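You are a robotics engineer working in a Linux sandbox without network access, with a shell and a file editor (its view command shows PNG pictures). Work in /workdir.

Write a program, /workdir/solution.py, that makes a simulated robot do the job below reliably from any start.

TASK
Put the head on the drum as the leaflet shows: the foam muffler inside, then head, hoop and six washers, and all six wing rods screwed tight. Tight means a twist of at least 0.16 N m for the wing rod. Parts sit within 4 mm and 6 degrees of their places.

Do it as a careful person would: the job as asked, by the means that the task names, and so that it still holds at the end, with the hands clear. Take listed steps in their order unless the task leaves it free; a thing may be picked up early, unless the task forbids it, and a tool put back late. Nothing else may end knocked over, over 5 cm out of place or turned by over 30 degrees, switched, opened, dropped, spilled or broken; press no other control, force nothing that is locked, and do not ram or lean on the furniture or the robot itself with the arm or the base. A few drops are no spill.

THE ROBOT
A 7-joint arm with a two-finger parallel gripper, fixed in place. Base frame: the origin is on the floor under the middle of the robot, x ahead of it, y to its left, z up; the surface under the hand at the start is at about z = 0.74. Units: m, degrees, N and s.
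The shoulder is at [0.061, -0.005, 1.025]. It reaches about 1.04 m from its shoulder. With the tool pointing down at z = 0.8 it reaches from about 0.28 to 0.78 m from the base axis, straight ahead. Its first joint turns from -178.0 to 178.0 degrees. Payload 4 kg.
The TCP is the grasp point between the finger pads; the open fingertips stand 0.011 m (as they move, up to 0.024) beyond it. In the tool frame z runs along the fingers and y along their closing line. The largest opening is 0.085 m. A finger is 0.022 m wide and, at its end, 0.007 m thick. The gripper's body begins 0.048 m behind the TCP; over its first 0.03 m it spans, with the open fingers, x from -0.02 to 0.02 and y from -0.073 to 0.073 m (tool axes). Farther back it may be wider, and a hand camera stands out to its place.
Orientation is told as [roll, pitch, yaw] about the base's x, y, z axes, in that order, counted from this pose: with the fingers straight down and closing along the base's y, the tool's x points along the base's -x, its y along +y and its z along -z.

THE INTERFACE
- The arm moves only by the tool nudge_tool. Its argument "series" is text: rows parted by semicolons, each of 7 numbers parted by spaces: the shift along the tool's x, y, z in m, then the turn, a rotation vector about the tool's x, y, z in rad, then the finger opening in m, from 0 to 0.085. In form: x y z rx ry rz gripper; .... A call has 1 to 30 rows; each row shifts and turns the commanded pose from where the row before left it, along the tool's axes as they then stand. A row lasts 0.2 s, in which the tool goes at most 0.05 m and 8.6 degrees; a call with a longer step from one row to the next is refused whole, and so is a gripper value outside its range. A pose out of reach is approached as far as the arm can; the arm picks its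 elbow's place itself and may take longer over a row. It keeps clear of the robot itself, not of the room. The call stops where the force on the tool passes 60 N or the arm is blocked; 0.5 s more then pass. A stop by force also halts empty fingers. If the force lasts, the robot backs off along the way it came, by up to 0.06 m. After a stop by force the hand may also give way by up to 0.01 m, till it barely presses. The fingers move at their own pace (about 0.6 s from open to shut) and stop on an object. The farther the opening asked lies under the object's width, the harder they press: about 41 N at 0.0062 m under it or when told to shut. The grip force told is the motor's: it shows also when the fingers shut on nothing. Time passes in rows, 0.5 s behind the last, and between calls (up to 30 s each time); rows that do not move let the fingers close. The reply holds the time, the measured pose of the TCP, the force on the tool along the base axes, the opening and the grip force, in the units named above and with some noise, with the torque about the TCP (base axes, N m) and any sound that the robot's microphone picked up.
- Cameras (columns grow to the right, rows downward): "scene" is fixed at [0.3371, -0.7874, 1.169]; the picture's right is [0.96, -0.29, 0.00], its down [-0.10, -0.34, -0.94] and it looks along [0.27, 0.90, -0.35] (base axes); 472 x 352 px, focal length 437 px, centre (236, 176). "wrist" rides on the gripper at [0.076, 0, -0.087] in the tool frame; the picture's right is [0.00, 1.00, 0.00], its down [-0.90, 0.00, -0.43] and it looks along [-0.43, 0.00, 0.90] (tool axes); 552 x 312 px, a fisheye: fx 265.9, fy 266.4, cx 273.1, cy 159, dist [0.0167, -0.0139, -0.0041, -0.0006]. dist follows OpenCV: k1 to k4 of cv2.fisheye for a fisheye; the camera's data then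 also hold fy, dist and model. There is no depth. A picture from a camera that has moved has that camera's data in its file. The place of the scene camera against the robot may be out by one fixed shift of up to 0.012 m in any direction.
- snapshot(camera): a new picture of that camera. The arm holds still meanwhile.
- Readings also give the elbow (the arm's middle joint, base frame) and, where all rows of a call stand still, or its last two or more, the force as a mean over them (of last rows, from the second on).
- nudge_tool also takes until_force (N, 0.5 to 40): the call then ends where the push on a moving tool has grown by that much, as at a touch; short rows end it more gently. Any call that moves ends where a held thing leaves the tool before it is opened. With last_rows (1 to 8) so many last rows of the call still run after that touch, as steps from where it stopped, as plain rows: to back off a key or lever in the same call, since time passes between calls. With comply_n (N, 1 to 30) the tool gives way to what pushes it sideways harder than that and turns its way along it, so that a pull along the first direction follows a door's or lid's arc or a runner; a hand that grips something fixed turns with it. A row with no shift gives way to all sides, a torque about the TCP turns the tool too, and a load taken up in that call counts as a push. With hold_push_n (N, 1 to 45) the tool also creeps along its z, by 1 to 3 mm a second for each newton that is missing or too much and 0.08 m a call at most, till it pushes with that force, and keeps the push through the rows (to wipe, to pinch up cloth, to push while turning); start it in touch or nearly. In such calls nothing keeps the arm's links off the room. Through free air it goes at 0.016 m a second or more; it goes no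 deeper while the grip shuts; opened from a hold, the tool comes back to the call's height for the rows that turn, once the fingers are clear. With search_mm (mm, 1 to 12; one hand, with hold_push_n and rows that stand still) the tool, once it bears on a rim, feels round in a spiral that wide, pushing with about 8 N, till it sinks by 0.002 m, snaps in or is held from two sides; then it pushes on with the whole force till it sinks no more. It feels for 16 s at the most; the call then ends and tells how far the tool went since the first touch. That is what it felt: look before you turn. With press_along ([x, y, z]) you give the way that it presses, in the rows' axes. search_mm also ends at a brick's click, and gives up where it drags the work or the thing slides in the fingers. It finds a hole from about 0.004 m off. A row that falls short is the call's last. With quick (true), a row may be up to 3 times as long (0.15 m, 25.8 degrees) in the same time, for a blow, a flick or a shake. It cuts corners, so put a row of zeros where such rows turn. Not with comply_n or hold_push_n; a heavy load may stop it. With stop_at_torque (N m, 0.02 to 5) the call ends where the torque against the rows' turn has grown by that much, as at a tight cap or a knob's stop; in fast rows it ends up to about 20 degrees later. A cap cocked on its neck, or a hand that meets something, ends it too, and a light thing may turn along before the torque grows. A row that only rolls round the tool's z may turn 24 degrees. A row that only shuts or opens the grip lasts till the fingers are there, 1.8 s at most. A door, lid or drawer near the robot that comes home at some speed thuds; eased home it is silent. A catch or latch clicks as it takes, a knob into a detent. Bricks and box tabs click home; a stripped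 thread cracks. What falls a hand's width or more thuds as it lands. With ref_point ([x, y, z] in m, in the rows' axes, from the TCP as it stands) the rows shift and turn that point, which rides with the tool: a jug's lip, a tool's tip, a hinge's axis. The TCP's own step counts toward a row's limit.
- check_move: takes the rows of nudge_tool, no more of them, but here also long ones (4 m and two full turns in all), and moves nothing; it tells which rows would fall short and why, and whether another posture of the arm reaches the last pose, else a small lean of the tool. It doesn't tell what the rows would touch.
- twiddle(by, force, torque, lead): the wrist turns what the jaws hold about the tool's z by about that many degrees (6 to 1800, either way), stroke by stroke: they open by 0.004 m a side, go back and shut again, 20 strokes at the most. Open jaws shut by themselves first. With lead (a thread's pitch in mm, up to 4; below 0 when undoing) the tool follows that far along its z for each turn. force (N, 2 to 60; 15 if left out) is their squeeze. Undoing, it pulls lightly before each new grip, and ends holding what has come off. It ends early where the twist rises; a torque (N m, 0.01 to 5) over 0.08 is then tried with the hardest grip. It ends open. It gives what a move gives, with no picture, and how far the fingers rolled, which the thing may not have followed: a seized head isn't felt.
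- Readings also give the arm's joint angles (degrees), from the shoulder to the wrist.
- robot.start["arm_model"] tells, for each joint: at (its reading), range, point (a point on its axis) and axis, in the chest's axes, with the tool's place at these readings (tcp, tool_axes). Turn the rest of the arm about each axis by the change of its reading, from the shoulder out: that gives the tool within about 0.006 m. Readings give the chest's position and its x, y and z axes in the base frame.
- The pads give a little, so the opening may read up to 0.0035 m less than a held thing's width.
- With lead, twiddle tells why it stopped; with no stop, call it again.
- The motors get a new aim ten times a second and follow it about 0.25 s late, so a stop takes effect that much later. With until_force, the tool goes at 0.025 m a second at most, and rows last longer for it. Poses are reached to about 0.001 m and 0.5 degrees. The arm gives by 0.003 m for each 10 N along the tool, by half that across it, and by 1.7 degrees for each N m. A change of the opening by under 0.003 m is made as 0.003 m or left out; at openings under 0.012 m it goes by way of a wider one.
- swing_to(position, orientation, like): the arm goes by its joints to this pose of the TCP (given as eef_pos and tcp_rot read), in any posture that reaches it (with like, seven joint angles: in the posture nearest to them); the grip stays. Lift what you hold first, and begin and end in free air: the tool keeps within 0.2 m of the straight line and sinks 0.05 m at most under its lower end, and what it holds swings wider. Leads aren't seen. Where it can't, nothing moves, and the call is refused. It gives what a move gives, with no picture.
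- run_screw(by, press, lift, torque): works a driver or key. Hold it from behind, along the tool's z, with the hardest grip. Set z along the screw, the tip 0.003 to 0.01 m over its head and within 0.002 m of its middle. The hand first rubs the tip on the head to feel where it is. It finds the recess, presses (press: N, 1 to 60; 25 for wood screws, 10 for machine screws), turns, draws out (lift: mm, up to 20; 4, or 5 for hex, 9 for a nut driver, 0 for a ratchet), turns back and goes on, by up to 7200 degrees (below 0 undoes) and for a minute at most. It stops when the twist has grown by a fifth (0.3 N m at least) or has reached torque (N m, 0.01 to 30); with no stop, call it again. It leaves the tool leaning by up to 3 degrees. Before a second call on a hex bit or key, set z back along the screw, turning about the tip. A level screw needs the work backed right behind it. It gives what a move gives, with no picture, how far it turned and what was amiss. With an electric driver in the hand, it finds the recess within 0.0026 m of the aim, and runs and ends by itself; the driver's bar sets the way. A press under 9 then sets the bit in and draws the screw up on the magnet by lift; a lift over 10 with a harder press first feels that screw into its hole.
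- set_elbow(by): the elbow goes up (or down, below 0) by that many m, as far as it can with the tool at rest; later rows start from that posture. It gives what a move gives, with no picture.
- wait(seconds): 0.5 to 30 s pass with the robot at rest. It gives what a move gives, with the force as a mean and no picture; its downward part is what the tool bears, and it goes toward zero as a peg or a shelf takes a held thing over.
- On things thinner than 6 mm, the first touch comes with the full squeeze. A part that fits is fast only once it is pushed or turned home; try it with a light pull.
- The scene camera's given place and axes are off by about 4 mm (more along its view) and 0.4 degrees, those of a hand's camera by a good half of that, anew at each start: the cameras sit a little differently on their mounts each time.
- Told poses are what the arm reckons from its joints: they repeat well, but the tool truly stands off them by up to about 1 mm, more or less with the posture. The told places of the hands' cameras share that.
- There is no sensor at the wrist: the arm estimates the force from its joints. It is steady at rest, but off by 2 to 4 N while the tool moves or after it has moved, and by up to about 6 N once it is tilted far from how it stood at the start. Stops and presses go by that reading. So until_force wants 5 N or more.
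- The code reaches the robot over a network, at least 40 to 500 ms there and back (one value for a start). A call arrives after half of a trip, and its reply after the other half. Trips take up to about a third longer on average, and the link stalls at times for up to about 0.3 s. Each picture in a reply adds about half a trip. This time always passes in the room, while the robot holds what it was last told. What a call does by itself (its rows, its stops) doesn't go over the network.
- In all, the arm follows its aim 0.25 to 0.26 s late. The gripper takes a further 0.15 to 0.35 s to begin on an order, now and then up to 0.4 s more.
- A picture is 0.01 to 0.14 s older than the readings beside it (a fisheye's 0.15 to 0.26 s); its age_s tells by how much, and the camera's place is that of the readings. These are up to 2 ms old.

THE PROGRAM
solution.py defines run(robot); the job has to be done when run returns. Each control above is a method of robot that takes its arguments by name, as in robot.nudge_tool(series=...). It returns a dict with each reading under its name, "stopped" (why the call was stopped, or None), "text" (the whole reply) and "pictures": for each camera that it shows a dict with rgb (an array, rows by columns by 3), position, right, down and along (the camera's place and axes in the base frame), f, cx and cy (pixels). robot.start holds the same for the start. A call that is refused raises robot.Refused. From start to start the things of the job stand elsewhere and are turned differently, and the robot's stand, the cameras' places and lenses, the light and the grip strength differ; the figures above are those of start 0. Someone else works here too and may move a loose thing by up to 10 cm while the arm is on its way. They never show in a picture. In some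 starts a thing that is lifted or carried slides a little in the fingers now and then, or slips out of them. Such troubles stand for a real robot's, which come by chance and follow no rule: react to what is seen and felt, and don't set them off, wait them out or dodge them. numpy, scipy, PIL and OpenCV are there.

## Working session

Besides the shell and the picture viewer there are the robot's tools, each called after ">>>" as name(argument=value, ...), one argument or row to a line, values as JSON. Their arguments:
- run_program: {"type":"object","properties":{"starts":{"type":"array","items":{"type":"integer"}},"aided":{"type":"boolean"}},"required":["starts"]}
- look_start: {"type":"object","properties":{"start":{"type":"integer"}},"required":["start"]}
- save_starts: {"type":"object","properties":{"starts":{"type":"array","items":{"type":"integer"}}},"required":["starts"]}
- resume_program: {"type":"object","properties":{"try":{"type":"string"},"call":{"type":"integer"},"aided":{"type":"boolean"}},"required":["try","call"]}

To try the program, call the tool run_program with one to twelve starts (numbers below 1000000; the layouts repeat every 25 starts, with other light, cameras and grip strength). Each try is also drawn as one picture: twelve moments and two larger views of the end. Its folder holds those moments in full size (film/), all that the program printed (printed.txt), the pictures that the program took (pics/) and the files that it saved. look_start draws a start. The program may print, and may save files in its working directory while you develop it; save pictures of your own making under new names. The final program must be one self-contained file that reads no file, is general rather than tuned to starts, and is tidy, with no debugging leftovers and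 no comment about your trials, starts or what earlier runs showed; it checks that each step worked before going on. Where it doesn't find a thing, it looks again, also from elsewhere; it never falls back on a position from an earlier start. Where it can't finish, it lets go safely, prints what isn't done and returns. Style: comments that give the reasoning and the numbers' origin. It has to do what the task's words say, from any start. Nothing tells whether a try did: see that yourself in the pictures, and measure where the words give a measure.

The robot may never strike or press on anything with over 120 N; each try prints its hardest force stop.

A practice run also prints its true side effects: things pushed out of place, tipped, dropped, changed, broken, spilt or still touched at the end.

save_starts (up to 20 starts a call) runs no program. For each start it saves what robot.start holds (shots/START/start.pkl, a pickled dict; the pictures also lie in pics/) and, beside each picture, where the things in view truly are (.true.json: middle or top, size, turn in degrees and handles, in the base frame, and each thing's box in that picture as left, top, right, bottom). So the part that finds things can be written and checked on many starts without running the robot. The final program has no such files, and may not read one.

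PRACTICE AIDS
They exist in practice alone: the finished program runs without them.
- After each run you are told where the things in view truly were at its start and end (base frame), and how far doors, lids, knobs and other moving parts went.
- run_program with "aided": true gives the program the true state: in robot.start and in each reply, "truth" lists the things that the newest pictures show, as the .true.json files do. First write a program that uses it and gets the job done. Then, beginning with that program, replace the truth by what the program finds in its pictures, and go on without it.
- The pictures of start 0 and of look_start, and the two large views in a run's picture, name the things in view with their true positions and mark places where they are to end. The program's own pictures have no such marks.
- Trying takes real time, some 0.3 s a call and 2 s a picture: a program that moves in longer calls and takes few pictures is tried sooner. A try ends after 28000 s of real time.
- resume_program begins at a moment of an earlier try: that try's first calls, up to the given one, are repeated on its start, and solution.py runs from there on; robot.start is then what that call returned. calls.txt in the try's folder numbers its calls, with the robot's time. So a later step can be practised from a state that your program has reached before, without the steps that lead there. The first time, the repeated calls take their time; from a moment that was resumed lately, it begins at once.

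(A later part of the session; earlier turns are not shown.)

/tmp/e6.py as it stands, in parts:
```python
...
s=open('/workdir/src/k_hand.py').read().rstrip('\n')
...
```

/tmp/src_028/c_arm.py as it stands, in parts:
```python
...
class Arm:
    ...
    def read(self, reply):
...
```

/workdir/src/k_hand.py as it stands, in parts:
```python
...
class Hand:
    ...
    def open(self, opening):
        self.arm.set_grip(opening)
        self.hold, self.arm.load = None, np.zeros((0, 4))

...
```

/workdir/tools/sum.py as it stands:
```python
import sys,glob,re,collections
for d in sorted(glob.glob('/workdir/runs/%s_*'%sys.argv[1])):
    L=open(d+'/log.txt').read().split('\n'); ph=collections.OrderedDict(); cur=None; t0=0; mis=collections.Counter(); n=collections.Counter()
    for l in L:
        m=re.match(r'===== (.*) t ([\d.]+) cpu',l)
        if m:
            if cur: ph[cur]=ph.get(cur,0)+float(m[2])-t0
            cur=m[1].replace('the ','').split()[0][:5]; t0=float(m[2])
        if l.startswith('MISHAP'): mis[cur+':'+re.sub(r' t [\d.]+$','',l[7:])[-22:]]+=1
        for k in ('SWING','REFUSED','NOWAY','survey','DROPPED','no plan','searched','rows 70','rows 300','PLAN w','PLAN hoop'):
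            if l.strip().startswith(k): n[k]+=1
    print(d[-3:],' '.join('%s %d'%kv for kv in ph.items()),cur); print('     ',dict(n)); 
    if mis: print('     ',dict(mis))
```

>>> run_program(
  starts=[201,202,205,209,200,206],
  aided=true,
)

```text
start 201: the program ran to its end; ended at 1057 s after 496 calls; force stops 0; side effects: none; picture: runs/029_start201/film.png
truly, at the start (base frame, m): drum head middle [0.68, 0.31, 0.794], turned -90.0 degrees; foam muffler middle [0.457, -0.088, 0.77], turned 141.0 degrees; sleeve washer middle [0.516, -0.165, 0.773], turned -90.0 degrees; drum hoop middle [0.683, -0.28, 0.769], turned -90.0 degrees; sleeve washer middle [0.516, -0.21, 0.773], turned -90.0 degrees; sleeve washer middle [0.516, -0.3, 0.773], turned -90.0 degrees; sleeve washer middle [0.516, -0.255, 0.773], turned -90.0 degrees; sleeve washer middle [0.516, -0.345, 0.773], turned -90.0 degrees; sleeve washer middle [0.516, -0.39, 0.773], turned -90.0 degrees; wing rod middle [0.455, 0.215, 0.747], turned -97.0 degrees; wing rod middle [0.478, 0.351, 0.748], turned -152.0 degrees; wing rod middle [0.556, 0.49, 0.747], turned -57.0 degrees; wing rod middle [0.541, 0.171, 0.761], turned 157.0 degrees; wing rod middle [0.449, 0.315, 0.747], turned -130.0 degrees; wing rod middle [0.537, 0.222, 0.789], turned -25.0 degrees; drum shell middle [0.693, 0.015, 0.791], turned -90.0 degrees
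truly, at the end (base frame, m): drum head middle [0.692, 0.014, 0.824], turned -106.0 degrees; foam muffler middle [0.457, -0.088, 0.77], turned 141.0 degrees; sleeve washer middle [0.516, -0.165, 0.773], turned -90.0 degrees; drum hoop middle [0.683, -0.28, 0.769], turned -90.0 degrees; sleeve washer middle [0.516, -0.21, 0.773], turned -90.0 degrees; sleeve washer middle [0.516, -0.3, 0.773], turned -90.0 degrees; sleeve washer middle [0.516, -0.255, 0.773], turned -90.0 degrees; sleeve washer middle [0.516, -0.345, 0.773], turned -90.0 degrees; sleeve washer middle [0.516, -0.39, 0.773], turned -90.0 degrees; wing rod middle [0.516, 0.185, 0.79], turned 164.0 degrees; wing rod middle [0.517, 0.373, 0.79], turned -2.0 degrees; wing rod middle [0.516, 0.232, 0.79], turned -20.0 degrees; wing rod middle [0.516, 0.325, 0.79], turned 91.0 degrees; wing rod middle [0.516, 0.279, 0.79], turned -135.0 degrees; wing rod middle [0.516, 0.42, 0.79], turned -120.0 degrees; drum work board middle [0.658, 0.015, 0.769], turned -90.0 degrees

start 202: the program ran to its end; ended at 825 s after 439 calls; force stops 0; side effects: none; picture: runs/029_start202/film.png
truly, at the start (base frame, m): drum head middle [0.68, 0.36, 0.794], turned -90.0 degrees; foam muffler middle [0.503, -0.045, 0.784], turned -100.0 degrees; sleeve washer middle [0.516, -0.115, 0.773], turned -90.0 degrees; drum hoop middle [0.683, -0.23, 0.769], turned -90.0 degrees; sleeve washer middle [0.516, -0.16, 0.773], turned -90.0 degrees; sleeve washer middle [0.516, -0.25, 0.773], turned -90.0 degrees; sleeve washer middle [0.516, -0.205, 0.773], turned -90.0 degrees; sleeve washer middle [0.516, -0.295, 0.773], turned -90.0 degrees; sleeve washer middle [0.516, -0.34, 0.773], turned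 -90.0 degrees; wing rod middle [0.453, 0.299, 0.747], turned -34.0 degrees; wing rod middle [0.457, 0.411, 0.747], turned -77.0 degrees; wing rod middle [0.482, 0.448, 0.758], turned -90.0 degrees; wing rod middle [0.495, 0.218, 0.761], turned 5.0 degrees; wing rod middle [0.442, 0.501, 0.747], turned -59.0 degrees; wing rod middle [0.54, 0.311, 0.764], turned -84.0 degrees
truly, at the end (base frame, m): drum head middle [0.694, 0.065, 0.824], turned -108.0 degrees; foam muffler middle [0.503, -0.045, 0.784], turned -100.0 degrees; sleeve washer middle [0.516, -0.115, 0.773], turned -90.0 degrees; drum hoop middle [0.683, -0.23, 0.769], turned -90.0 degrees; sleeve washer middle [0.516, -0.16, 0.773], turned -90.0 degrees; sleeve washer middle [0.516, -0.25, 0.773], turned -90.0 degrees; sleeve washer middle [0.516, -0.205, 0.773], turned -90.0 degrees; sleeve washer middle [0.516, -0.295, 0.773], turned -90.0 degrees; sleeve washer middle [0.516, -0.34, 0.773], turned -90.0 degrees; wing rod middle [0.515, 0.424, 0.79], turned 45.0 degrees; wing rod middle [0.515, 0.47, 0.79], turned -120.0 degrees; wing rod middle [0.516, 0.282, 0.79], turned -121.0 degrees; wing rod middle [0.516, 0.235, 0.79], turned 8.0 degrees; wing rod middle [0.515, 0.377, 0.79], turned -15.0 degrees; wing rod middle [0.517, 0.328, 0.79], turned 31.0 degrees; drum work board middle [0.658, 0.065, 0.769], turned -90.0 degrees

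start 205: the program ran to its end; ended at 965 s after 438 calls; force stops 0; side effects: none; picture: runs/029_start205/film.png
truly, at the start (base frame, m): drum head middle [0.226, 0.806, 0.794], turned -45.0 degrees; foam muffler middle [0.409, 0.4, 0.784], turned -135.0 degrees; sleeve washer middle [0.446, 0.354, 0.773], turned -45.0 degrees; drum hoop middle [0.646, 0.391, 0.769], turned -45.0 degrees; sleeve washer middle [0.478, 0.323, 0.773], turned -45.0 degrees; sleeve washer middle [0.542, 0.259, 0.773], turned -45.0 degrees; sleeve washer middle [0.51, 0.291, 0.773], turned -45.0 degrees; sleeve washer middle [0.573, 0.227, 0.773], turned -45.0 degrees; sleeve washer middle [0.605, 0.195, 0.773], turned -45.0 degrees; wing rod middle [0.118, 0.655, 0.789], turned -58.0 degrees; wing rod middle [0.037, 0.701, 0.751], turned -23.0 degrees; wing rod middle [0.071, 0.622, 0.747], turned 70.0 degrees; wing rod middle [0.183, 0.534, 0.747], turned -74.0 degrees; wing rod middle [0.194, 0.656, 0.761], turned -148.0 degrees
truly, at the end (base frame, m): drum head middle [0.444, 0.606, 0.824], turned -31.0 degrees; foam muffler middle [0.409, 0.4, 0.784], turned -135.0 degrees; sleeve washer middle [0.446, 0.354, 0.773], turned -45.0 degrees; drum hoop middle [0.646, 0.391, 0.769], turned -45.0 degrees; sleeve washer middle [0.478, 0.323, 0.773], turned -45.0 degrees; sleeve washer middle [0.542, 0.259, 0.773], turned -45.0 degrees; sleeve washer middle [0.51, 0.291, 0.773], turned -45.0 degrees; sleeve washer middle [0.573, 0.227, 0.773], turned -45.0 degrees; sleeve washer middle [0.605, 0.195, 0.773], turned -45.0 degrees; wing rod middle [0.198, 0.603, 0.79], turned -60.0 degrees; wing rod middle [0.132, 0.669, 0.79], turned -151.0 degrees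; wing rod middle [0.165, 0.635, 0.79], turned 88.0 degrees; wing rod middle [0.099, 0.702, 0.79], turned 13.0 degrees; wing rod middle [0.031, 0.768, 0.79], turned -64.0 degrees; wing rod middle [0.066, 0.735, 0.79], turned -118.0 degrees; purple towel middle [-0.097, 0.855, 0.761], its own corners [[-0.046, 0.786, 0.744], [-0.14, 0.791, 0.745], [-0.263, 0.88, 0.719], [-0.013, 1.02, 0.748]], 35% lying open

start 209: the program ran to its end; ended at 717 s after 409 calls; force stops 0; side effects: none; picture: runs/029_start209/film.png
truly, at the start (base frame, m): drum head middle [0.68, 0.31, 0.794], turned -90.0 degrees; foam muffler middle [0.423, -0.115, 0.77], turned 67.0 degrees; sleeve washer middle [0.516, -0.165, 0.773], turned -90.0 degrees; drum hoop middle [0.683, -0.28, 0.769], turned -90.0 degrees; sleeve washer middle [0.516, -0.21, 0.773], turned -90.0 degrees; sleeve washer middle [0.516, -0.3, 0.773], turned -90.0 degrees; sleeve washer middle [0.516, -0.255, 0.773], turned -90.0 degrees; sleeve washer middle [0.516, -0.345, 0.773], turned -90.0 degrees; sleeve washer middle [0.516, -0.39, 0.773], turned -90.0 degrees; wing rod middle [0.383, 0.371, 0.747], turned -85.0 degrees; wing rod middle [0.438, 0.248, 0.747], turned -139.0 degrees; wing rod middle [0.484, 0.429, 0.749], turned 159.0 degrees; wing rod middle [0.472, 0.166, 0.747], turned -173.0 degrees; wing rod middle [0.569, 0.479, 0.747], turned 132.0 degrees; wing rod middle [0.516, 0.232, 0.79], turned 0.0 degrees; drum shell middle [0.693, 0.015, 0.791], turned -90.0 degrees
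truly, at the end (base frame, m): drum head middle [0.693, 0.015, 0.824], turned -107.0 degrees; foam muffler middle [0.423, -0.115, 0.77], turned 67.0 degrees; sleeve washer middle [0.516, -0.165, 0.773], turned -90.0 degrees; drum hoop middle [0.683, -0.28, 0.769], turned -90.0 degrees; sleeve washer middle [0.516, -0.21, 0.773], turned -90.0 degrees; sleeve washer middle [0.516, -0.3, 0.773], turned -90.0 degrees; sleeve washer middle [0.516, -0.255, 0.773], turned -90.0 degrees; sleeve washer middle [0.516, -0.345, 0.773], turned -90.0 degrees; sleeve washer middle [0.516, -0.39, 0.773], turned -90.0 degrees; wing rod middle [0.516, 0.185, 0.79], turned 60.0 degrees; wing rod middle [0.516, 0.279, 0.79], turned -136.0 degrees; wing rod middle [0.516, 0.42, 0.79], turned -146.0 degrees; wing rod middle [0.515, 0.326, 0.79], turned 160.0 degrees; wing rod middle [0.516, 0.372, 0.79], turned 78.0 degrees; wing rod middle [0.516, 0.232, 0.79], turned 0.0 degrees; purple towel middle [0.486, 0.573, 0.761], its own corners [[0.474, 0.488, 0.744], [0.41, 0.558, 0.745], [0.387, 0.708, 0.719], [0.663, 0.63, 0.748]], 35% lying open

start 200: the program ran to its end; ended at 632 s after 364 calls; force stops 0; side effects: none; picture: runs/029_start200/film.png
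truly, at the start (base frame, m): drum head middle [0.73, 0.36, 0.794], turned -90.0 degrees; foam muffler middle [0.507, -0.07, 0.77], turned 41.0 degrees; sleeve washer middle [0.566, -0.115, 0.773], turned -90.0 degrees; drum hoop middle [0.733, -0.23, 0.769], turned -90.0 degrees; sleeve washer middle [0.566, -0.16, 0.773], turned -90.0 degrees; sleeve washer middle [0.566, -0.25, 0.773], turned -90.0 degrees; sleeve washer middle [0.566, -0.205, 0.773], turned -90.0 degrees; sleeve washer middle [0.566, -0.295, 0.773], turned -90.0 degrees; sleeve washer middle [0.566, -0.34, 0.773], turned -90.0 degrees; wing rod middle [0.507, 0.319, 0.747], turned -74.0 degrees; wing rod middle [0.488, 0.46, 0.747], turned 39.0 degrees; wing rod middle [0.46, 0.469, 0.75], turned 120.0 degrees; wing rod middle [0.527, 0.202, 0.748], turned 19.0 degrees; wing rod middle [0.543, 0.356, 0.772], turned -91.0 degrees; wing rod middle [0.566, 0.282, 0.79], turned 0.0 degrees; drum work board middle [0.708, 0.065, 0.769], turned -90.0 degrees
truly, at the end (base frame, m): drum head middle [0.743, 0.065, 0.824], turned -107.0 degrees; foam muffler middle [0.507, -0.07, 0.77], turned 41.0 degrees; sleeve washer middle [0.566, -0.115, 0.773], turned -90.0 degrees; drum hoop middle [0.733, -0.23, 0.769], turned -90.0 degrees; sleeve washer middle [0.566, -0.16, 0.773], turned -90.0 degrees; sleeve washer middle [0.566, -0.25, 0.773], turned -90.0 degrees; sleeve washer middle [0.566, -0.205, 0.773], turned -90.0 degrees; sleeve washer middle [0.566, -0.295, 0.773], turned -90.0 degrees; sleeve washer middle [0.566, -0.34, 0.773], turned -90.0 degrees; wing rod middle [0.567, 0.423, 0.79], turned -15.0 degrees; wing rod middle [0.566, 0.235, 0.79], turned 148.0 degrees; wing rod middle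 [0.566, 0.329, 0.79], turned 119.0 degrees; wing rod middle [0.567, 0.469, 0.79], turned 105.0 degrees; wing rod middle [0.566, 0.376, 0.79], turned -14.0 degrees; wing rod middle [0.566, 0.282, 0.79], turned 0.0 degrees; drum work board middle [0.708, 0.065, 0.769], turned -90.0 degrees

start 206: the program ran to its end; ended at 568 s after 370 calls; force stops 0; side effects: none; picture: runs/029_start206/film.png
truly, at the start (base frame, m): drum head middle [0.806, -0.226, 0.794], turned -135.0 degrees; foam muffler middle [0.534, -0.172, 0.77], turned 3.0 degrees; sleeve washer middle [0.354, -0.446, 0.773], turned -135.0 degrees; drum hoop middle [0.391, -0.646, 0.769], turned -135.0 degrees; sleeve washer middle [0.322, -0.478, 0.773], turned -135.0 degrees; sleeve washer middle [0.259, -0.542, 0.773], turned -135.0 degrees; sleeve washer middle [0.291, -0.51, 0.773], turned -135.0 degrees; sleeve washer middle [0.227, -0.573, 0.773], turned -135.0 degrees; sleeve washer middle [0.195, -0.605, 0.773], turned -135.0 degrees; wing rod middle [0.594, -0.083, 0.747], turned 108.0 degrees; wing rod middle [0.71, 0.017, 0.747], turned -68.0 degrees; wing rod middle [0.735, -0.066, 0.79], turned -45.0 degrees; wing rod middle [0.602, -0.199, 0.79], turned -45.0 degrees; wing rod middle [0.661, -0.071, 0.747], turned -87.0 degrees; wing rod middle [0.591, -0.15, 0.747], turned 104.0 degrees
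truly, at the end (base frame, m): drum head middle [0.607, -0.445, 0.824], turned -158.0 degrees; foam muffler middle [0.534, -0.172, 0.77], turned 3.0 degrees; sleeve washer middle [0.354, -0.446, 0.773], turned -135.0 degrees; drum hoop middle [0.391, -0.646, 0.769], turned -135.0 degrees; sleeve washer middle [0.322, -0.478, 0.773], turned -135.0 degrees; sleeve washer middle [0.259, -0.542, 0.773], turned -135.0 degrees; sleeve washer middle [0.291, -0.51, 0.773], turned -135.0 degrees; sleeve washer middle [0.227, -0.573, 0.773], turned -135.0 degrees; sleeve washer middle [0.195, -0.605, 0.773], turned -135.0 degrees; wing rod middle [0.702, -0.099, 0.79], turned -149.0 degrees; wing rod middle [0.668, -0.133, 0.79], turned 45.0 degrees; wing rod middle [0.735, -0.066, 0.79], turned -45.0 degrees; wing rod middle [0.602, -0.199, 0.79], turned -45.0 degrees; wing rod middle [0.634, -0.165, 0.79], turned 31.0 degrees; wing rod middle [0.768, -0.033, 0.79], turned -116.0 degrees; purple towel middle [0.855, 0.097, 0.761], its own corners [[0.786, 0.046, 0.744], [0.791, 0.14, 0.745], [0.88, 0.263, 0.719], [1.02, 0.013, 0.748]], 35% lying open
```

```bash
cd /workdir; python3 tools/sum.py 029; for s in 201 205; do echo == $s; sed -n '/===== standing/,$p' runs/029_start$s/log.txt | grep -v -E "^ +(REJ|rows|SWING)" | sed 's/| p.*op/| op/; s/q \[.*\] t/t/' | cut -c1-150; done | head -230
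```

```text
200 find 79 head 71 stand 481 DONE
      {'survey': 1, 'PLAN w': 9}
      {'stand:fingers missed a thing': 1}
201 find 88 head 88 stand 879 DONE
      {'survey': 1, 'PLAN w': 12, 'SWING': 2, 'no plan': 1}
      {'stand:fingers missed a thing': 2}
202 find 79 head 78 stand 667 DONE
      {'survey': 1, 'no plan': 2, 'PLAN w': 10}
205 find 95 head 87 stand 781 DONE
      {'survey': 1, 'PLAN w': 10, 'no plan': 2, 'SWING': 2, 'REFUSED': 1}
206 find 79 head 72 stand 415 DONE
      {'survey': 2, 'no plan': 3, 'PLAN w': 5, 'SWING': 1}
209 find 68 head 67 stand 580 DONE
      {'survey': 1, 'no plan': 2, 'PLAN w': 9, 'SWING': 1}
== 201
===== standing t 176.8 cpu 16
study shot 24 t 198.4 cpu 19
      rod [-181  337  749] hole None tilt 79 m 418 s 0.60 err [-0.2  1.   0.8] tilt 79 yaw -0
      rod [-210  301  747] hole None tilt 96 m 405 s 0.55 err [-0.9  1.5 -0.1] tilt 96 yaw 1
PLAN w 0.0045 lean 14 theta 90 cam -1.0 way [0. 0. 1.] inner [ 0.0415 -0.      0.0234] hole None heading 3  cpu 20
   down floor 0.0014 off [ 0.0002  0.     -0.001 ] | opped in row 10: the force on the tool changed by as much as was ask 
   shut | op 0.0 33.9 t 217.0  
MISHAP the fingers missed a thing t 220.6
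study shot 27 t 255.7 cpu 29
      rod [-180  337  750] hole None tilt 80 m 415 s 0.57 err [-0.2  1.2  1.8] tilt 79 yaw -2
      rod [-209  301  747] hole None tilt 96 m 348 s 0.49 err [ 0.   1.4 -0.1] tilt 96 yaw 0
PLAN w 0.065 lean 12 theta 90 cam 0.0 way [0. 0. 1.] inner [-0.008  -0.0255  0.0148] hole None heading -176  cpu 30
   down floor -0.0001 off [ 0.0002  0.0002 -0.0021] | op 0.0735 1.2 t 277.5  
   shut | op 0.03 43.6 t 279.5  
MISHAP the fingers missed a thing t 283.8
study shot 30 t 312.4 cpu 36
      rod [-183  349  748] hole None tilt 81 m 420 s 0.56 err [-0.9  1.3  1.4] tilt 80 yaw 0
      rod [-211  301  744] hole None tilt 87 m 415 s 0.60 err [-0.1  1.7 -3.5] tilt 96 yaw 1
PLAN w 0.0045 lean 17 theta 75 cam 1.0 way [0. 0. 1.] inner [-0.0362  0.      0.0132] hole None heading -39  cpu 38
   down floor 0.0015 off [-0.0001 -0.     -0.0007] | opped in row 10: the force on the tool changed by as much as was ask 
   shut | op 0.0047 41.2 t 333.1  
   lifted | op 0.0047 40.9 t 335.4  
study shot 33 t 364.4 cpu 43
      rod [-118  155  761] hole None tilt 96 m 348 s 0.72 err [ 0.1 -0.6 -0.1] tilt 96 yaw 1
      rod [-94 222 761] hole None tilt 96 m 227 s 0.66 err [-1.6  0.7 -0.1] tilt 96 yaw 1
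PLAN w 0.065 lean 16 theta 90 cam 0.0 way [ 0.6 -0.   0.8] inner [ 0.008  -0.0255  0.0158] hole None heading -129  cpu 45
   down floor 0.0000 off [ 0.0008  0.     -0.0027] | op 0.0732 0.3 t 381.3  
   shut | op 0.0648 43.7 t 383.4  
   lifted | op 0.0648 43.6 t 385.7  
study shot 36 t 411.7 cpu 48
      rod [-94 222 761] hole None tilt 96 m 321 s 0.74 err [-0.9  0.7 -0.1] tilt 96 yaw 1
      rod [-210  299  747] hole None tilt 96 m 406 s 0.64 err [ 0.2 -0.1 -0.1] tilt 96 yaw -1
      rod [-199  199  748] hole None tilt 87 m 298 s 0.62 err [ 4.8 -0.6  0.7] tilt 96 yaw -1
study shot 39 t 433.5 cpu 50
      rod [-210  300  747] hole None tilt 96 m 436 s 0.62 err [ 0.1  1.1 -0.1] tilt 96 yaw -1
      rod [-202  200  747] hole None tilt 96 m 430 s 0.53 err [ 1.2  0.3 -0.1] tilt 96 yaw 1
      rod [-245  377  747] hole None tilt 96 m 375 s 0.64 err [ 0.1  0.4 -0.1] tilt 96 yaw 1
PLAN w 0.0045 lean 6 theta 90 cam -1.0 way [0. 0. 1.] inner [0.0395 0.     0.0184] hole None heading 96  cpu 53
   down floor 0.0012 off [ 0.0002  0.     -0.0013] | opped in row 10: the force on the tool changed by as much as was ask 
   shut | op 0.0047 40.3 t 452.7  
   lifted | op 0.0047 39.9 t 455.1  
study shot 42 t 482.2 cpu 55
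      rod [-94 222 761] hole None tilt 96 m 351 s 0.68 err [-1.2  0.5 -0.1] tilt 96 yaw 0
PLAN w 0.032 lean 21 theta 75 cam 1.0 way [0. 0. 1.] inner [-0.0055 -0.      0.0217] hole 5 heading -30  cpu 56
   down floor 0.0005 off [ 0.0002 -0.0002 -0.0014] | opped in row 9: the force on the tool changed by as much as was aske 
   shut | op 0.0325 44.3 t 502.9  
   lifted | op 0.0325 43.6 t 505.3  
   hover share 0.40 tip moved [-0.0003 -0.0034 -0.0004] hole 0.44 moved [-0.     -0.     -0.0003] miss [-0.0008  0.0037  0.    ]
      in hand shot 43 true-model [-0.4 -1.   1.2] tilt 2/0
   probe [0. 0. 0.] short 0.0149 | opped in row 7: the force on the tool changed by as much as was aske 
   probe [-2.2  1.3 -0. ] short 0.0152 | opped in row 7: the force on the tool changed by as much as was aske 
   probe [ 2.2 -1.3  0. ] short 0.0149 | opped in row 8: the force on the tool changed by as much as was aske 
   probe [-2.2 -1.2  0. ] short -0.0006 | op 0.0325 43.5 t 533.8  
hole 5 shot 44 t 544.9 cpu 56
      rod [-143  405  790] hole 5 tilt 0 m 110 s 0.85 err [-0.6  0.4 -0.5] tilt 0 yaw 1
study shot 47 t 573.2 cpu 58
      rod [-203  200  747] hole None tilt 96 m 432 s 0.46 err [ 0.8  0.4 -0.1] tilt 96 yaw 2
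PLAN w 0.032 lean 36 theta 60 cam 0.9 way [0. 0. 1.] inner [-0.0076  0.      0.0208] hole 0 heading 75  cpu 60
   down floor -0.0000 off [-0.0002  0.0001 -0.0008] | opped in row 9: the force on the tool changed by as much as was aske 
   shut | op 0.032 44.4 t 589.3  
   lifted | op 0.032 43.6 t 591.6  
   hover share 0.77 tip moved [ 0.0005 -0.0012  0.0004] hole 0.11 moved [0.0001 0.0003 0.0009] miss [-0.0001  0.0009  0.    ]
      in hand shot 48 true-model [ 0.8 -0.5  0.1] tilt 1/0
   probe [0. 0. 0.] short 0.0004 | op 0.032 43.5 t 615.1  
hole 0 shot 49 t 631.2 cpu 61
      rod [-142  169  790] hole 0 tilt 0 m 120 s 0.81 err [ 0.3 -0.3 -0.5] tilt 0 yaw 1
study shot 52 t 668.6 cpu 65
      rod [-233  323  747] hole None tilt 96 m 438 s 0.49 err [-0.4  0.6 -0.1] tilt 96 yaw 1
      rod [-246  377  747] hole None tilt 96 m 424 s 0.51 err [-0.6 -0.1 -0.1] tilt 96 yaw -1
PLAN w 0.032 lean 21 theta 75 cam 1.0 way [0. 0. 1.] inner [-0.0055 -0.      0.0217] hole 2 heading -45  cpu 66
   down floor 0.0005 off [ 0.0007  0.0001 -0.0014] | op 0.0408 0.1 t 683.2  
   shut | op 0.032 43.8 t 685.0  
   lifted | op 0.032 43.8 t 687.3  
   hover share 0.55 tip moved [-0.0019 -0.0006  0.0002] hole 0.00 moved [0. 0. 0.] miss [0.0019 0.0011 0.    ]
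      in hand shot 53 true-model [ 0.3 -0.9 -0.1] tilt 0/0
   probe [0. 0. 0.] short 0.0163 | opped in row 6: the force on the tool changed by as much as was aske 
   probe [-1.8  1.9 -0. ] short 0.0163 | opped in row 6: the force on the tool changed by as much as was aske 
   probe [ 1.8 -1.9  0. ] short 0.0161 | opped in row 6: the force on the tool changed by as much as was aske 
   probe [-2.5 -0.6  0. ] short -0.0006 | op 0.032 43.6 t 717.2  
hole 2 shot 54 t 728.1 cpu 67
      rod [-142  264  790] hole 2 tilt 0 m 124 s 0.78 err [ 0.2  0.5 -0.5] tilt 0 yaw 1
study shot 57 t 749.0 cpu 71
      rod [-103  475  747] hole None tilt 96 m 397 s 0.50 err [-0.6  0.8 -0.1] tilt 96 yaw -0
no plan [-0.0816  0.4892  0.7442]
study shot 60 t 772.1 cpu 75
      rod [-245  378  747] hole None tilt 96 m 434 s 0.47 err [ 0.1  1.4 -0.1] tilt 96 yaw 0
PLAN w 0.032 lean 51 theta 45 cam 0.7 way [0. 0. 1.] inner [-0.0076 -0.      0.0209] hole 4 heading 90  cpu 77
   down floor -0.0001 off [-0.0002  0.0001 -0.0006] | opped in row 9: the force on the tool changed by as much as was aske 
   shut | op 0.032 43.5 t 791.9  
   lifted | op 0.032 43.6 t 795.0  
   hover share 0.52 tip moved [-0.0009 -0.0006 -0.0002] hole 0.78 moved [-0.0002  0.0003  0.0005] miss [-0.0003  0.0017  0.    ]
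      in hand shot 61 true-model [-0.4 -0.5  1.1] tilt 1/0
   probe [0. 0. 0.] short 0.0005 | op 0.032 43.7 t 812.0  
hole 4 shot 62 t 823.1 cpu 77
      rod [-142  357  790] hole 4 tilt 0 m 125 s 0.92 err [-0.6 -0.4 -0.5] tilt 0 yaw 0
study shot 65 t 855.6 cpu 80
      rod [-252   81  747] hole None tilt 96 m 438 s 0.60 err [ 1.1 -0.1 -0.1] tilt 96 yaw 1
PLAN w 0.032 lean 51 theta 45 cam 0.7 way [0. 0. 1.] inner [-0.0076  0.      0.0209] hole 3 heading -0  cpu 81
   down floor -0.0001 off [-0.0004  0.0003 -0.0007] | opped in row 9: the force on the tool changed by as much as was aske 
   shut | op 0.032 44.4 t 875.9  
   lifted | op 0.032 43.4 t 878.3  
   hover share 0.66 tip moved [-0.001   0.0002 -0.0003] hole 1.00 moved [0.0004 0.     0.0007] miss [0.0013 0.0001 0.    ]
      in hand shot 66 true-model [ 1.4 -1.   0.5] tilt 2/0
   probe [0. 0. 0.] short 0.0150 | opped in row 8: the force on the tool changed by as much as was aske 
   probe [-2.6  0.  -0. ] short -0.0002 | op 0.032 43.4 t 902.1  
hole 3 shot 67 t 918.6 cpu 82
      rod [-143  311  790] hole 3 tilt 0 m 110 s 0.82 err [-0.6  0.9 -0.5] tilt 0 yaw -1
study shot 70 t 941.0 cpu 91
      rod [-103  475  747] hole None tilt 96 m 401 s 0.46 err [-0.6  0.7 -0.1] tilt 96 yaw 0
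PLAN w 0.0045 lean 16 theta 90 cam 1.0 way [0. 0. 1.] inner [-0.0395  0.      0.0214] hole None heading 20 crowded cpu 93
   down floor 0.0019 off [ 0.0006  0.0001 -0.001 ] | opped in row 10: the force on the tool changed by as much as was ask 
   shut | op 0.0047 41.2 t 967.5  
   lifted | op 0.0047 40.9 t 969.9  
study shot 73 t 1001.0 cpu 95
      rod [-277  403  747] hole None tilt 96 m 439 s 0.60 err [-0.2  1.5 -0.1] tilt 96 yaw -0
PLAN w 0.032 lean 51 theta 45 cam 0.7 way [0. 0. 1.] inner [-0.0076 -0.      0.0209] hole 1 heading 75  cpu 96
   down floor -0.0001 off [-0.0006  0.0002 -0.0008] | opped in row 9: the force on the tool changed by as much as was aske 
   shut | op 0.032 44.1 t 1022.2  
   lifted | op 0.032 44.3 t 1024.5  
   hover share 0.75 tip moved [0.0003 0.0009 0.0003] hole 0.44 moved [-0.      0.      0.0001] miss [-0.0003 -0.0009  0.    ]
      in hand shot 74 true-model [ 0.2 -0.3  0.2] tilt 1/0
   probe [0. 0. 0.] short 0.0000 | op 0.032 44.2 t 1045.0  
hole 1 shot 75 t 1056.0 cpu 97
      rod [-143  217  790] hole 1 tilt 0 m 129 s 0.79 err [-0.1  0.2 -0.5] tilt 0 yaw -1
===== DONE t 1056.0 cpu 97
== 205
===== standing t 182.8 cpu 17
study shot 24 t 199.1 cpu 21
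      rod [-218  275  748] hole None tilt 95 m 423 s 0.41 err [-0.7  1.   1.1] tilt 96 yaw 3
      rod [-161  265  788] hole None tilt 4 m 203 s 0.70 err [-0.7  0.7 -0.8] tilt 4 yaw 2
      rod [-186  356  751] hole None tilt 107 m 385 s 0.65 err [-0.3  0.6 -0.1] tilt 103 yaw -1
      rod [-107  211  762] hole None tilt 92 m 252 s 0.69 err [-0.6 -0.1  1.1] tilt 96 yaw -0
PLAN w 0.032 lean 4 theta 0 cam -0.0 way [0. 0. 1.] inner [ 0.    -0.     0.018] hole 0 heading -76  cpu 27
   down floor 0.0159 off [ 0.0004  0.0002 -0.0008] | op 0.04 0.0 t 216.7  
   shut | op 0.0318 41.8 t 218.2  
   lifted | op 0.0318 42.1 t 220.5  
   hover share 0.57 tip moved [-0.0007 -0.0009  0.0001] hole 1.00 moved [-0.     -0.0002  0.    ] miss [0.0006 0.0001 0.    ]
      in hand shot 25 true-model [-0.1 -0.1  1.6] tilt 1/0
   probe [ 0. -0.  0.] short 0.0009 | op 0.0318 41.7 t 231.8  
hole 0 shot 26 t 240.9 cpu 27
      rod [-142  170  789] hole 0 tilt 0 m 134 s 0.86 err [ 0.  -0.8 -0.5] tilt 0 yaw 1
study shot 29 t 260.1 cpu 38
      rod [-128  441  758] hole None tilt 61 m 260 s 0.59 err [-1.   0.6  0.8] tilt 60 yaw 6
no plan [-0.1074  0.4332  0.7703]
study shot 32 t 290.2 cpu 52
      rod [-107  210  761] hole None tilt 96 m 325 s 0.64 err [ 0.2 -0.4 -0.1] tilt 96 yaw -0
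PLAN w 0.065 lean 6 theta 90 cam -0.0 way [0. 0. 1.] inner [-0.004  -0.0255  0.0158] hole None heading 7  cpu 55
   down floor 0.0007 off [-0.0003 -0.0002 -0.0034] | op 0.0733 0.3 t 312.0  
   shut | op 0.0648 41.5 t 314.0  
   lifted | op 0.0648 41.5 t 316.4  
study shot 35 t 342.4 cpu 57
      rod [-201  133  747] hole None tilt 96 m 432 s 0.50 err [-0.8  0.6 -0.1] tilt 96 yaw 1
      rod [-249   45  747] hole None tilt 96 m 174 s 0.58 err [-0.2  0.6 -0.1] tilt 96 yaw -0
PLAN w 0.0045 lean 6 theta 90 cam -1.0 way [0. 0. 1.] inner [0.0395 0.     0.0184] hole None heading 139  cpu 60
   down floor 0.0012 off [-0.0003 -0.0004 -0.0015] | opped in row 10: the force on the tool changed by as much as was ask 
   shut | op 0.0048 38.2 t 360.1  
   lifted | op 0.0048 37.9 t 362.4  
study shot 38 t 392.1 cpu 65
      rod [-218  275  747] hole None tilt 96 m 435 s 0.51 err [-0.4  0.9 -0.1] tilt 96 yaw -1
      rod [-185  357  751] hole None tilt 104 m 384 s 0.56 err [ 0.   1.1 -0.1] tilt 104 yaw 0
      rod [-271  205  747] hole None tilt 96 m 180 s 0.60 err [-0.2  1.1 -0.1] tilt 96 yaw -0
PLAN w 0.0045 lean 6 theta 90 cam -1.0 way [0. 0. 1.] inner [0.0395 0.     0.0184] hole None heading 149  cpu 69
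   down floor 0.0012 off [ 0.0007  0.     -0.0014] | op 0.0152 0.0 t 411.8  
   shut | op 0.0048 3.7 t 417.7  
   lifted | op 0.0048 3.7 t 420.0  
study shot 41 t 448.7 cpu 72
      rod [-185  357  751] hole None tilt 104 m 416 s 0.57 err [0.2 1.  0.2] tilt 104 yaw 1
      rod [-276  325  747] hole None tilt 96 m 381 s 0.59 err [-0.9  1.2 -0.1] tilt 96 yaw -1
PLAN w 0.032 lean 44 theta 60 cam 0.9 way [0. 0. 1.] inner [-0.0076  0.      0.0218] hole 2 heading 120  cpu 73
   down floor 0.0000 off [-0.0006  0.0002 -0.001 ] | op 0.0407 0.3 t 467.7  
   shut | op 0.0326 41.6 t 469.4  
   lifted | op 0.0326 42.3 t 471.7  
   hover share 0.21 tip moved [0. 0. 0.] hole 0.67 moved [-0.0001  0.0003  0.0008] miss [-0.0003  0.0006  0.    ]
      in hand shot 42 true-model [1.3 0.5 1.5] tilt 2/0
   probe [-0.  0.  0.] short 0.0135 | opped in row 9: the force on the tool changed by as much as was aske 
   probe [ 1.3 -2.3  0. ] short 0.0139 | opped in row 9: the force on the tool changed by as much as was aske 
   probe [-1.3  2.3  0. ] short 0.0010 | op 0.0318 41.4 t 503.7  
hole 2 shot 43 t 520.1 cpu 74
      rod [-142  264  789] hole 2 tilt 0 m 130 s 0.82 err [-0.4 -0.4 -0.5] tilt 0 yaw 0
study shot 46 t 551.0 cpu 76
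      rod [-271  205  747] hole None tilt 96 m 430 s 0.52 err [-0.2  1.1 -0.1] tilt 96 yaw -0
PLAN w 0.032 lean 51 theta 45 cam 0.7 way [0. 0. 1.] inner [-0.0076  0.      0.0209] hole 3 heading 105  cpu 78
   down floor -0.0001 off [ 0.0004  0.0004 -0.0007] | opped in row 9: the force on the tool changed by as much as was aske 
   shut | op 0.0326 42.0 t 567.8  
   lifted | op 0.0318 42.3 t 570.1  
   hover share 0.59 tip moved [-0.0001  0.0009  0.0002] hole 1.00 moved [-0.0002  0.0003  0.0005] miss [-0.0006 -0.0005  0.    ]
      in hand shot 47 true-model [0.2 0.1 0.4] tilt 1/0
   probe [-0.  0.  0.] short -0.0003 | op 0.0318 41.6 t 586.9  
hole 3 shot 48 t 602.3 cpu 78
      rod [-142  311  789] hole 3 tilt 0 m 125 s 0.88 err [-0.7 -0.5 -0.5] tilt 0 yaw 1
   REFUSED [146.  34.  75. 114. -71.  36.  55.] [ 95.  42.   0. 121. -16. -20.   8.]
study shot 51 t 646.2 cpu 81
      rod [-275  324  747] hole None tilt 96 m 435 s 0.51 err [-0.5  1.  -0.1] tilt 96 yaw -1
PLAN w 0.032 lean 51 theta 45 cam 0.7 way [0. 0. 1.] inner [-0.0076  0.      0.0209] hole 1 heading 0  cpu 83
   down floor -0.0001 off [ 0.0008  0.     -0.0007] | opped in row 9: the force on the tool changed by as much as was aske 
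   shut | op 0.0318 42.4 t 665.4  
   lifted | op 0.0318 42.2 t 667.7  
   hover share 0.67 tip moved [ 0.0015 -0.0003  0.0003] hole 0.89 moved [ 0.0004 -0.      0.0006] miss [-0.0004  0.0002  0.    ]
      in hand shot 52 true-model [ 0.8 -0.8  0.5] tilt 2/0
   probe [0. 0. 0.] short -0.0003 | op 0.0318 42.0 t 683.7  
hole 1 shot 53 t 693.3 cpu 83
      rod [-142  217  789] hole 1 tilt 0 m 113 s 0.79 err [-0.   0.1 -0.5] tilt 0 yaw 0
study shot 56 t 717.1 cpu 85
      rod [-249   45  747] hole None tilt 96 m 440 s 0.48 err [ 0.1  0.1 -0.1] tilt 96 yaw -0
PLAN w 0.032 lean 51 theta 45 cam 0.7 way [0. 0. 1.] inner [-0.0076 -0.      0.0209] hole 4 heading 150  cpu 87
   down floor -0.0001 off [-0.0009  0.0003 -0.0007] | opped in row 9: the force on the tool changed by as much as was aske 
   shut | op 0.0318 41.3 t 735.0  
   lifted | op 0.0318 41.6 t 737.3  
   hover share 0.77 tip moved [-0.0003  0.0012  0.0002] hole 1.00 moved [-0.0003  0.0002  0.0005] miss [ 0.0002 -0.0008  0.    ]
      in hand shot 57 true-model [-0.8  1.2  0.2] tilt 1/0
   probe [-0.  0.  0.] short 0.0005 | op 0.0318 42.5 t 753.9  
hole 4 shot 58 t 764.4 cpu 87
      rod [-142  357  789] hole 4 tilt 0 m 125 s 0.86 err [-0.6 -0.2 -0.5] tilt 0 yaw -0
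study shot 61 t 786.0 cpu 93
      rod [-129  441  759] hole None tilt 56 m 229 s 0.41 err [-1.5  0.4  2.4] tilt 60 yaw 8
no plan [-0.109   0.434   0.7738]
PLAN drag [-0.1144  0.4348  0.788 ] way -0 lean 30 cpu 115
   on wing -0.0050 | op 0.0 32.2 t 824.2  
   dragged | op 0.0 31.9 t 827.3  
study shot 64 t 850.0 cpu 122
      rod [-99 473 747] hole None tilt 87 m 391 s 0.52 err [ 0.   0.2 -0.2] tilt 96 yaw -2
PLAN w 0.0045 lean 25 theta 90 cam -1.0 way [0. 0. 1.] inner [0.0355 0.     0.0234] hole None heading 57  cpu 125
   down floor 0.0010 off [-0.0008 -0.0003  0.0001] | opped in row 10: the force on the tool changed by as much as was ask 
   shut | op 0.0048 38.9 t 873.9  
   lifted | op 0.0048 38.4 t 876.2  
study shot 67 t 912.2 cpu 127
      rod [-276  325  747] hole None tilt 96 m 435 s 0.51 err [-0.1  0.5 -0.1] tilt 96 yaw -1
PLAN w 0.032 lean 51 theta 45 cam 0.7 way [0. 0. 1.] inner [-0.0076 -0.      0.0209] hole 5 heading 30  cpu 128
   down floor -0.0001 off [ 0.0002  0.0003 -0.0006] | op 0.0396 0.2 t 929.4  
```

```bash
cd /workdir; cat > /tmp/a.py <<'E'
import glob,re,numpy as np
for d in sorted(glob.glob('/workdir/runs/029_*')):
    L=open(d+'/log.txt').read().split('\n')
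    for i,l in enumerate(L):
        m=re.match(r'\s+hover share ([\d.]+) tip moved \[(.*?)\] hole ([\d.]+) moved \[(.*?)\] miss \[(.*?)\]',l)
        if not m: continue
        f=lambda s:(np.array(s.split(),float)*1000).round(1)[:2]
        pl=[x for x in L[:i] if x.startswith('PLAN w')][-1]
        pr=[]
        for x in L[i+1:i+14]:
            q=re.match(r'\s+probe \[(.*?)\] short ([-\d.]+)',x)
            if q: pr.append((np.array(q[1].split(),float)[:2],float(q[2])))
            elif pr: break
        tm=re.search(r'true-model (\[.*?\]) tilt (.*)',L[i+1])
        print(d[-3:],' '.join(pl.split()[2:7]),'s',m[1],'tip',f(m[2]),'h',m[3],f(m[4]),'miss',f(m[5]),'n',len(pr),'ok at',(f(m[5])+pr[-1][0]).round(1) if pr[-1][1]<.008 else None, tm and tm[1]+tm[2])
E
python3 /tmp/a.py; for s in 202 209 206 200; do echo == $s;  grep -E "PLAN drag|on wing|dragged|no plan|MISHAP|survey" -A1 runs/029_start$s/log.txt | sed 's/| p.*F/| F/; s/q \[.*\] t/t/' | cut -c1-130; done
```

```text
200 0.007 lean 14 theta 0 s 0.50 tip [-2.1 -1.2] h 1.00 [-0.1  0.2] miss [2.3 2.3] n 3 ok at [-0.2  3.1] [-0.6 -0.3  1.1]1/0
200 0.007 lean 31 theta 45 s 0.66 tip [-0.5  0.4] h 1.00 [-0.2  0.5] miss [1.  0.3] n 1 ok at [1.  0.3] [-0.4  0.   0.3]1/0
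200 0.032 lean 51 theta 45 s 0.70 tip [-0.8  0.9] h 0.24 [ 0. -0.] miss [ 1.1 -1.4] n 1 ok at [ 1.1 -1.4] [0.2 1.3 0.5]1/0
200 0.032 lean 51 theta 45 s 0.74 tip [-0.3  0.3] h 0.33 [0.4 0.2] miss [-0.2  0.6] n 1 ok at [-0.2  0.6] [ 0.4 -0.4 -2.5]0/0
200 0.032 lean 51 theta 45 s 0.66 tip [-0.3  0.4] h 0.22 [0.2 0.2] miss [0.4 0.2] n 1 ok at [0.4 0.2] [0.3 0.3 0.3]1/0
201 0.032 lean 21 theta 75 s 0.40 tip [-0.3 -3.4] h 0.44 [-0. -0.] miss [-0.8  3.7] n 4 ok at [-3.   2.5] [-0.4 -1.   1.2]2/0
201 0.032 lean 36 theta 60 s 0.77 tip [ 0.5 -1.2] h 0.11 [0.1 0.3] miss [-0.1  0.9] n 1 ok at [-0.1  0.9] [ 0.8 -0.5  0.1]1/0
201 0.032 lean 21 theta 75 s 0.55 tip [-1.9 -0.6] h 0.00 [0. 0.] miss [1.9 1.1] n 4 ok at [-0.6  0.5] [ 0.3 -0.9 -0.1]0/0
201 0.032 lean 51 theta 45 s 0.52 tip [-0.9 -0.6] h 0.78 [-0.2  0.3] miss [-0.3  1.7] n 1 ok at [-0.3  1.7] [-0.4 -0.5  1.1]1/0
201 0.032 lean 51 theta 45 s 0.66 tip [-1.   0.2] h 1.00 [0.4 0. ] miss [1.3 0.1] n 2 ok at [-1.3  0.1] [ 1.4 -1.   0.5]2/0
201 0.032 lean 51 theta 45 s 0.75 tip [0.3 0.9] h 0.44 [-0.  0.] miss [-0.3 -0.9] n 1 ok at [-0.3 -0.9] [ 0.2 -0.3  0.2]1/0
202 0.032 lean 51 theta 45 s 0.84 tip [-0.1 -1.3] h 1.00 [ 0.1 -0.2] miss [0.4 1.6] n 1 ok at [0.4 1.6] [ 0.9 -0.   0.9]3/0
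202 0.032 lean 21 theta 75 s 0.33 tip [0. 0.] h 1.00 [ 0. -0.] miss [-0.6  0. ] n 1 ok at [-0.6  0. ] [-1.   1.4  1.7]1/0
202 0.032 lean 51 theta 45 s 0.91 tip [ 1.7 -0.1] h 1.00 [ 0.1 -0.2] miss [-1.3  0.2] n 1 ok at [-1.3  0.2] [0.8 0.7 0.6]1/0
202 0.032 lean 21 theta 75 s 0.39 tip [0. 0.] h 0.73 [ 0. -0.] miss [-0.  1.] n 1 ok at [0. 1.] [-0.5  1.4  1.8]0/0
202 0.032 lean 51 theta 45 s 0.67 tip [0.9 0.4] h 1.00 [0.1 0.2] miss [-0.4  0.1] n 1 ok at [-0.4  0.1] [0.8 0.6 0.6]0/0
202 0.032 lean 36 theta 60 s 0.66 tip [0.4 0.4] h 1.00 [-0.1  0.3] miss [-0.1 -0.5] n 2 ok at [ 1.2 -2.8] [-0.1  2.  -0.5]1/0
205 0.032 lean 4 theta 0 s 0.57 tip [-0.7 -0.9] h 1.00 [-0.  -0.2] miss [0.6 0.1] n 1 ok at [0.6 0.1] [-0.1 -0.1  1.6]1/0
205 0.032 lean 44 theta 60 s 0.21 tip [0. 0.] h 0.67 [-0.1  0.3] miss [-0.3  0.6] n 3 ok at [-1.6  2.9] [1.3 0.5 1.5]2/0
205 0.032 lean 51 theta 45 s 0.59 tip [-0.1  0.9] h 1.00 [-0.2  0.3] miss [-0.6 -0.5] n 1 ok at [-0.6 -0.5] [0.2 0.1 0.4]1/0
205 0.032 lean 51 theta 45 s 0.67 tip [ 1.5 -0.3] h 0.89 [ 0.4 -0. ] miss [-0.4  0.2] n 1 ok at [-0.4  0.2] [ 0.8 -0.8  0.5]2/0
205 0.032 lean 51 theta 45 s 0.77 tip [-0.3  1.2] h 1.00 [-0.3  0.2] miss [ 0.2 -0.8] n 1 ok at [ 0.2 -0.8] [-0.8  1.2  0.2]1/0
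205 0.032 lean 51 theta 45 s 0.62 tip [0.4 0.1] h 1.00 [0.3 0.3] miss [-0.8  0.5] n 1 ok at [-0.8  0.5] [ 0.6 -0.1  1.3]2/0
206 0.032 lean 51 theta 45 s 0.68 tip [1.5 0.5] h 0.78 [ 0.3 -0.3] miss [-1.2 -1.1] n 1 ok at [-1.2 -1.1] [ 0.8 -0.2  1.4]1/0
206 0.032 lean 51 theta 45 s 0.70 tip [0.7 0.8] h 0.33 [ 0.3 -0.3] miss [-0.7 -0.7] n 1 ok at [-0.7 -0.7] [-0.3  0.   0.9]0/0
206 0.032 lean 21 theta 75 s 0.47 tip [-0.8  0.7] h 1.00 [ 0. -0.] miss [ 0.7 -0.2] n 1 ok at [ 0.7 -0.2] [ 0.1 -0.   0.8]1/0
206 0.032 lean 51 theta 45 s 0.72 tip [2.4 0.9] h 0.11 [ 0.3 -0.1] miss [-2.8 -0.7] n 1 ok at [-2.8 -0.7] [ 0.4  0.4 -0.7]1/0
209 0.032 lean 6 theta 90 s 0.85 tip [ 1.2 -1.6] h 0.56 [ 0.3 -0.4] miss [-1.6  2. ] n 1 ok at [-1.6  2. ] [-0.1 -0.5 -0.4]1/0
209 0.032 lean 51 theta 45 s 0.53 tip [1. 0.] h 1.00 [ 0.4 -0.2] miss [-0.6 -0.1] n 1 ok at [-0.6 -0.1] [ 1.1 -0.7  0.5]0/0
209 0.032 lean 51 theta 45 s 0.73 tip [0.9 0.6] h 1.00 [0.  0.5] miss [-0.9  0.4] n 1 ok at [-0.9  0.4] [ 0.3 -0.4  0.2]1/0
209 0.032 lean 51 theta 45 s 0.80 tip [1.  0.1] h 0.89 [ 0.3 -0.3] miss [-0.3 -0.3] n 2 ok at [-2.6  1. ] [ 1.5 -0.7 -1.5]2/0
209 0.032 lean 51 theta 45 s 0.75 tip [-0.8  1.4] h 0.11 [-0.2  0.2] miss [ 1.  -1.1] n 1 ok at [ 1.  -1.1] [-0.6  0.4 -0.3]2/0
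== 202
survey shot 15 t 79.0 cpu 10
      rod [-205  234  747] hole None tilt 96 m 374 s 0.62 err [-1.   0.9 -0.1] tilt 96 yaw -1
--
no plan [-0.1219  0.2685  0.7756]
study shot 27 t 193.6 cpu 26
--
no plan [-0.1231  0.2687  0.7719]
PLAN drag [-0.1249  0.2661  0.7866] way 0 lean 0 cpu 69
   on wing -0.0014 | F [-1.6  1.1  5.5] op 0.0 26.6 t 707.0  
   dragged | F [-0.8 -0.1  0.4] op 0.0 27.2 t 710.0  
study shot 67 t 727.2 cpu 70
== 209
survey shot 16 t 68.5 cpu 10
      rod [-143  217  790] hole 1 tilt 0 m 134 s 0.89 err [ 0.2 -0.4 -0.5] tilt 0 yaw 0
--
no plan [-0.1705  0.4385  0.7546]
   rows 25 False gave [ 25.  32.  48. 129. 101. -61. -35.] plan [ 29.  34.  53. 129. 101. -64. -35.] elbow [ 12.  28.  29. 129. 10
--
no plan [-0.1706  0.4385  0.7541]
PLAN drag [-0.1625  0.4366  0.7664] way -165 lean 0 cpu 74
   on wing -0.0039 | F [ 0.4 -1.   3.6] op 0.0 19.0 t 614.4  
   dragged | F [ 0.1 -1.1  0.7] op 0.0 18.7 t 617.2  
study shot 60 t 633.5 cpu 77
== 206
survey shot 17 t 79.3 cpu 15
      rod [-142  170  790] hole 0 tilt 0 m 133 s 0.93 err [-0.6  0.8 -0.5] tilt 0 yaw 0
--
no plan [-0.1965  0.1758  0.7442]
   rows 25 False gave [ 15.  43.  27. 124.  37. -26. -43.] plan [ 17.  43.  28. 125.  38. -27. -45.] elbow [ 11.  42.  20. 124.  3
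--
no plan [-0.1966  0.1757  0.7442]
   rows 25 False gave [-25.  48. -28.  66.  22.  59.  -4.] plan [-24.  47. -26.  66.  21.  59.  -4.] elbow [-23.  47. -22.  66.  1
--
survey shot 60 t 432.5 cpu 57
      rod [-142  170  790] hole 0 tilt 0 m 140 s 0.93 err [-0.2  0.9 -0.5] tilt 0 yaw -0
--
no plan [-0.1967  0.1758  0.7442]
study shot 66 t 465.1 cpu 65
== 200
survey shot 16 t 79.2 cpu 13
      rod [-143  217  789] hole 1 tilt 0 m 131 s 0.94 err [-0.8  0.1 -0.5] tilt 0 yaw -0
--
MISHAP the fingers missed a thing t 332.6
study shot 39 t 351.9 cpu 50
```

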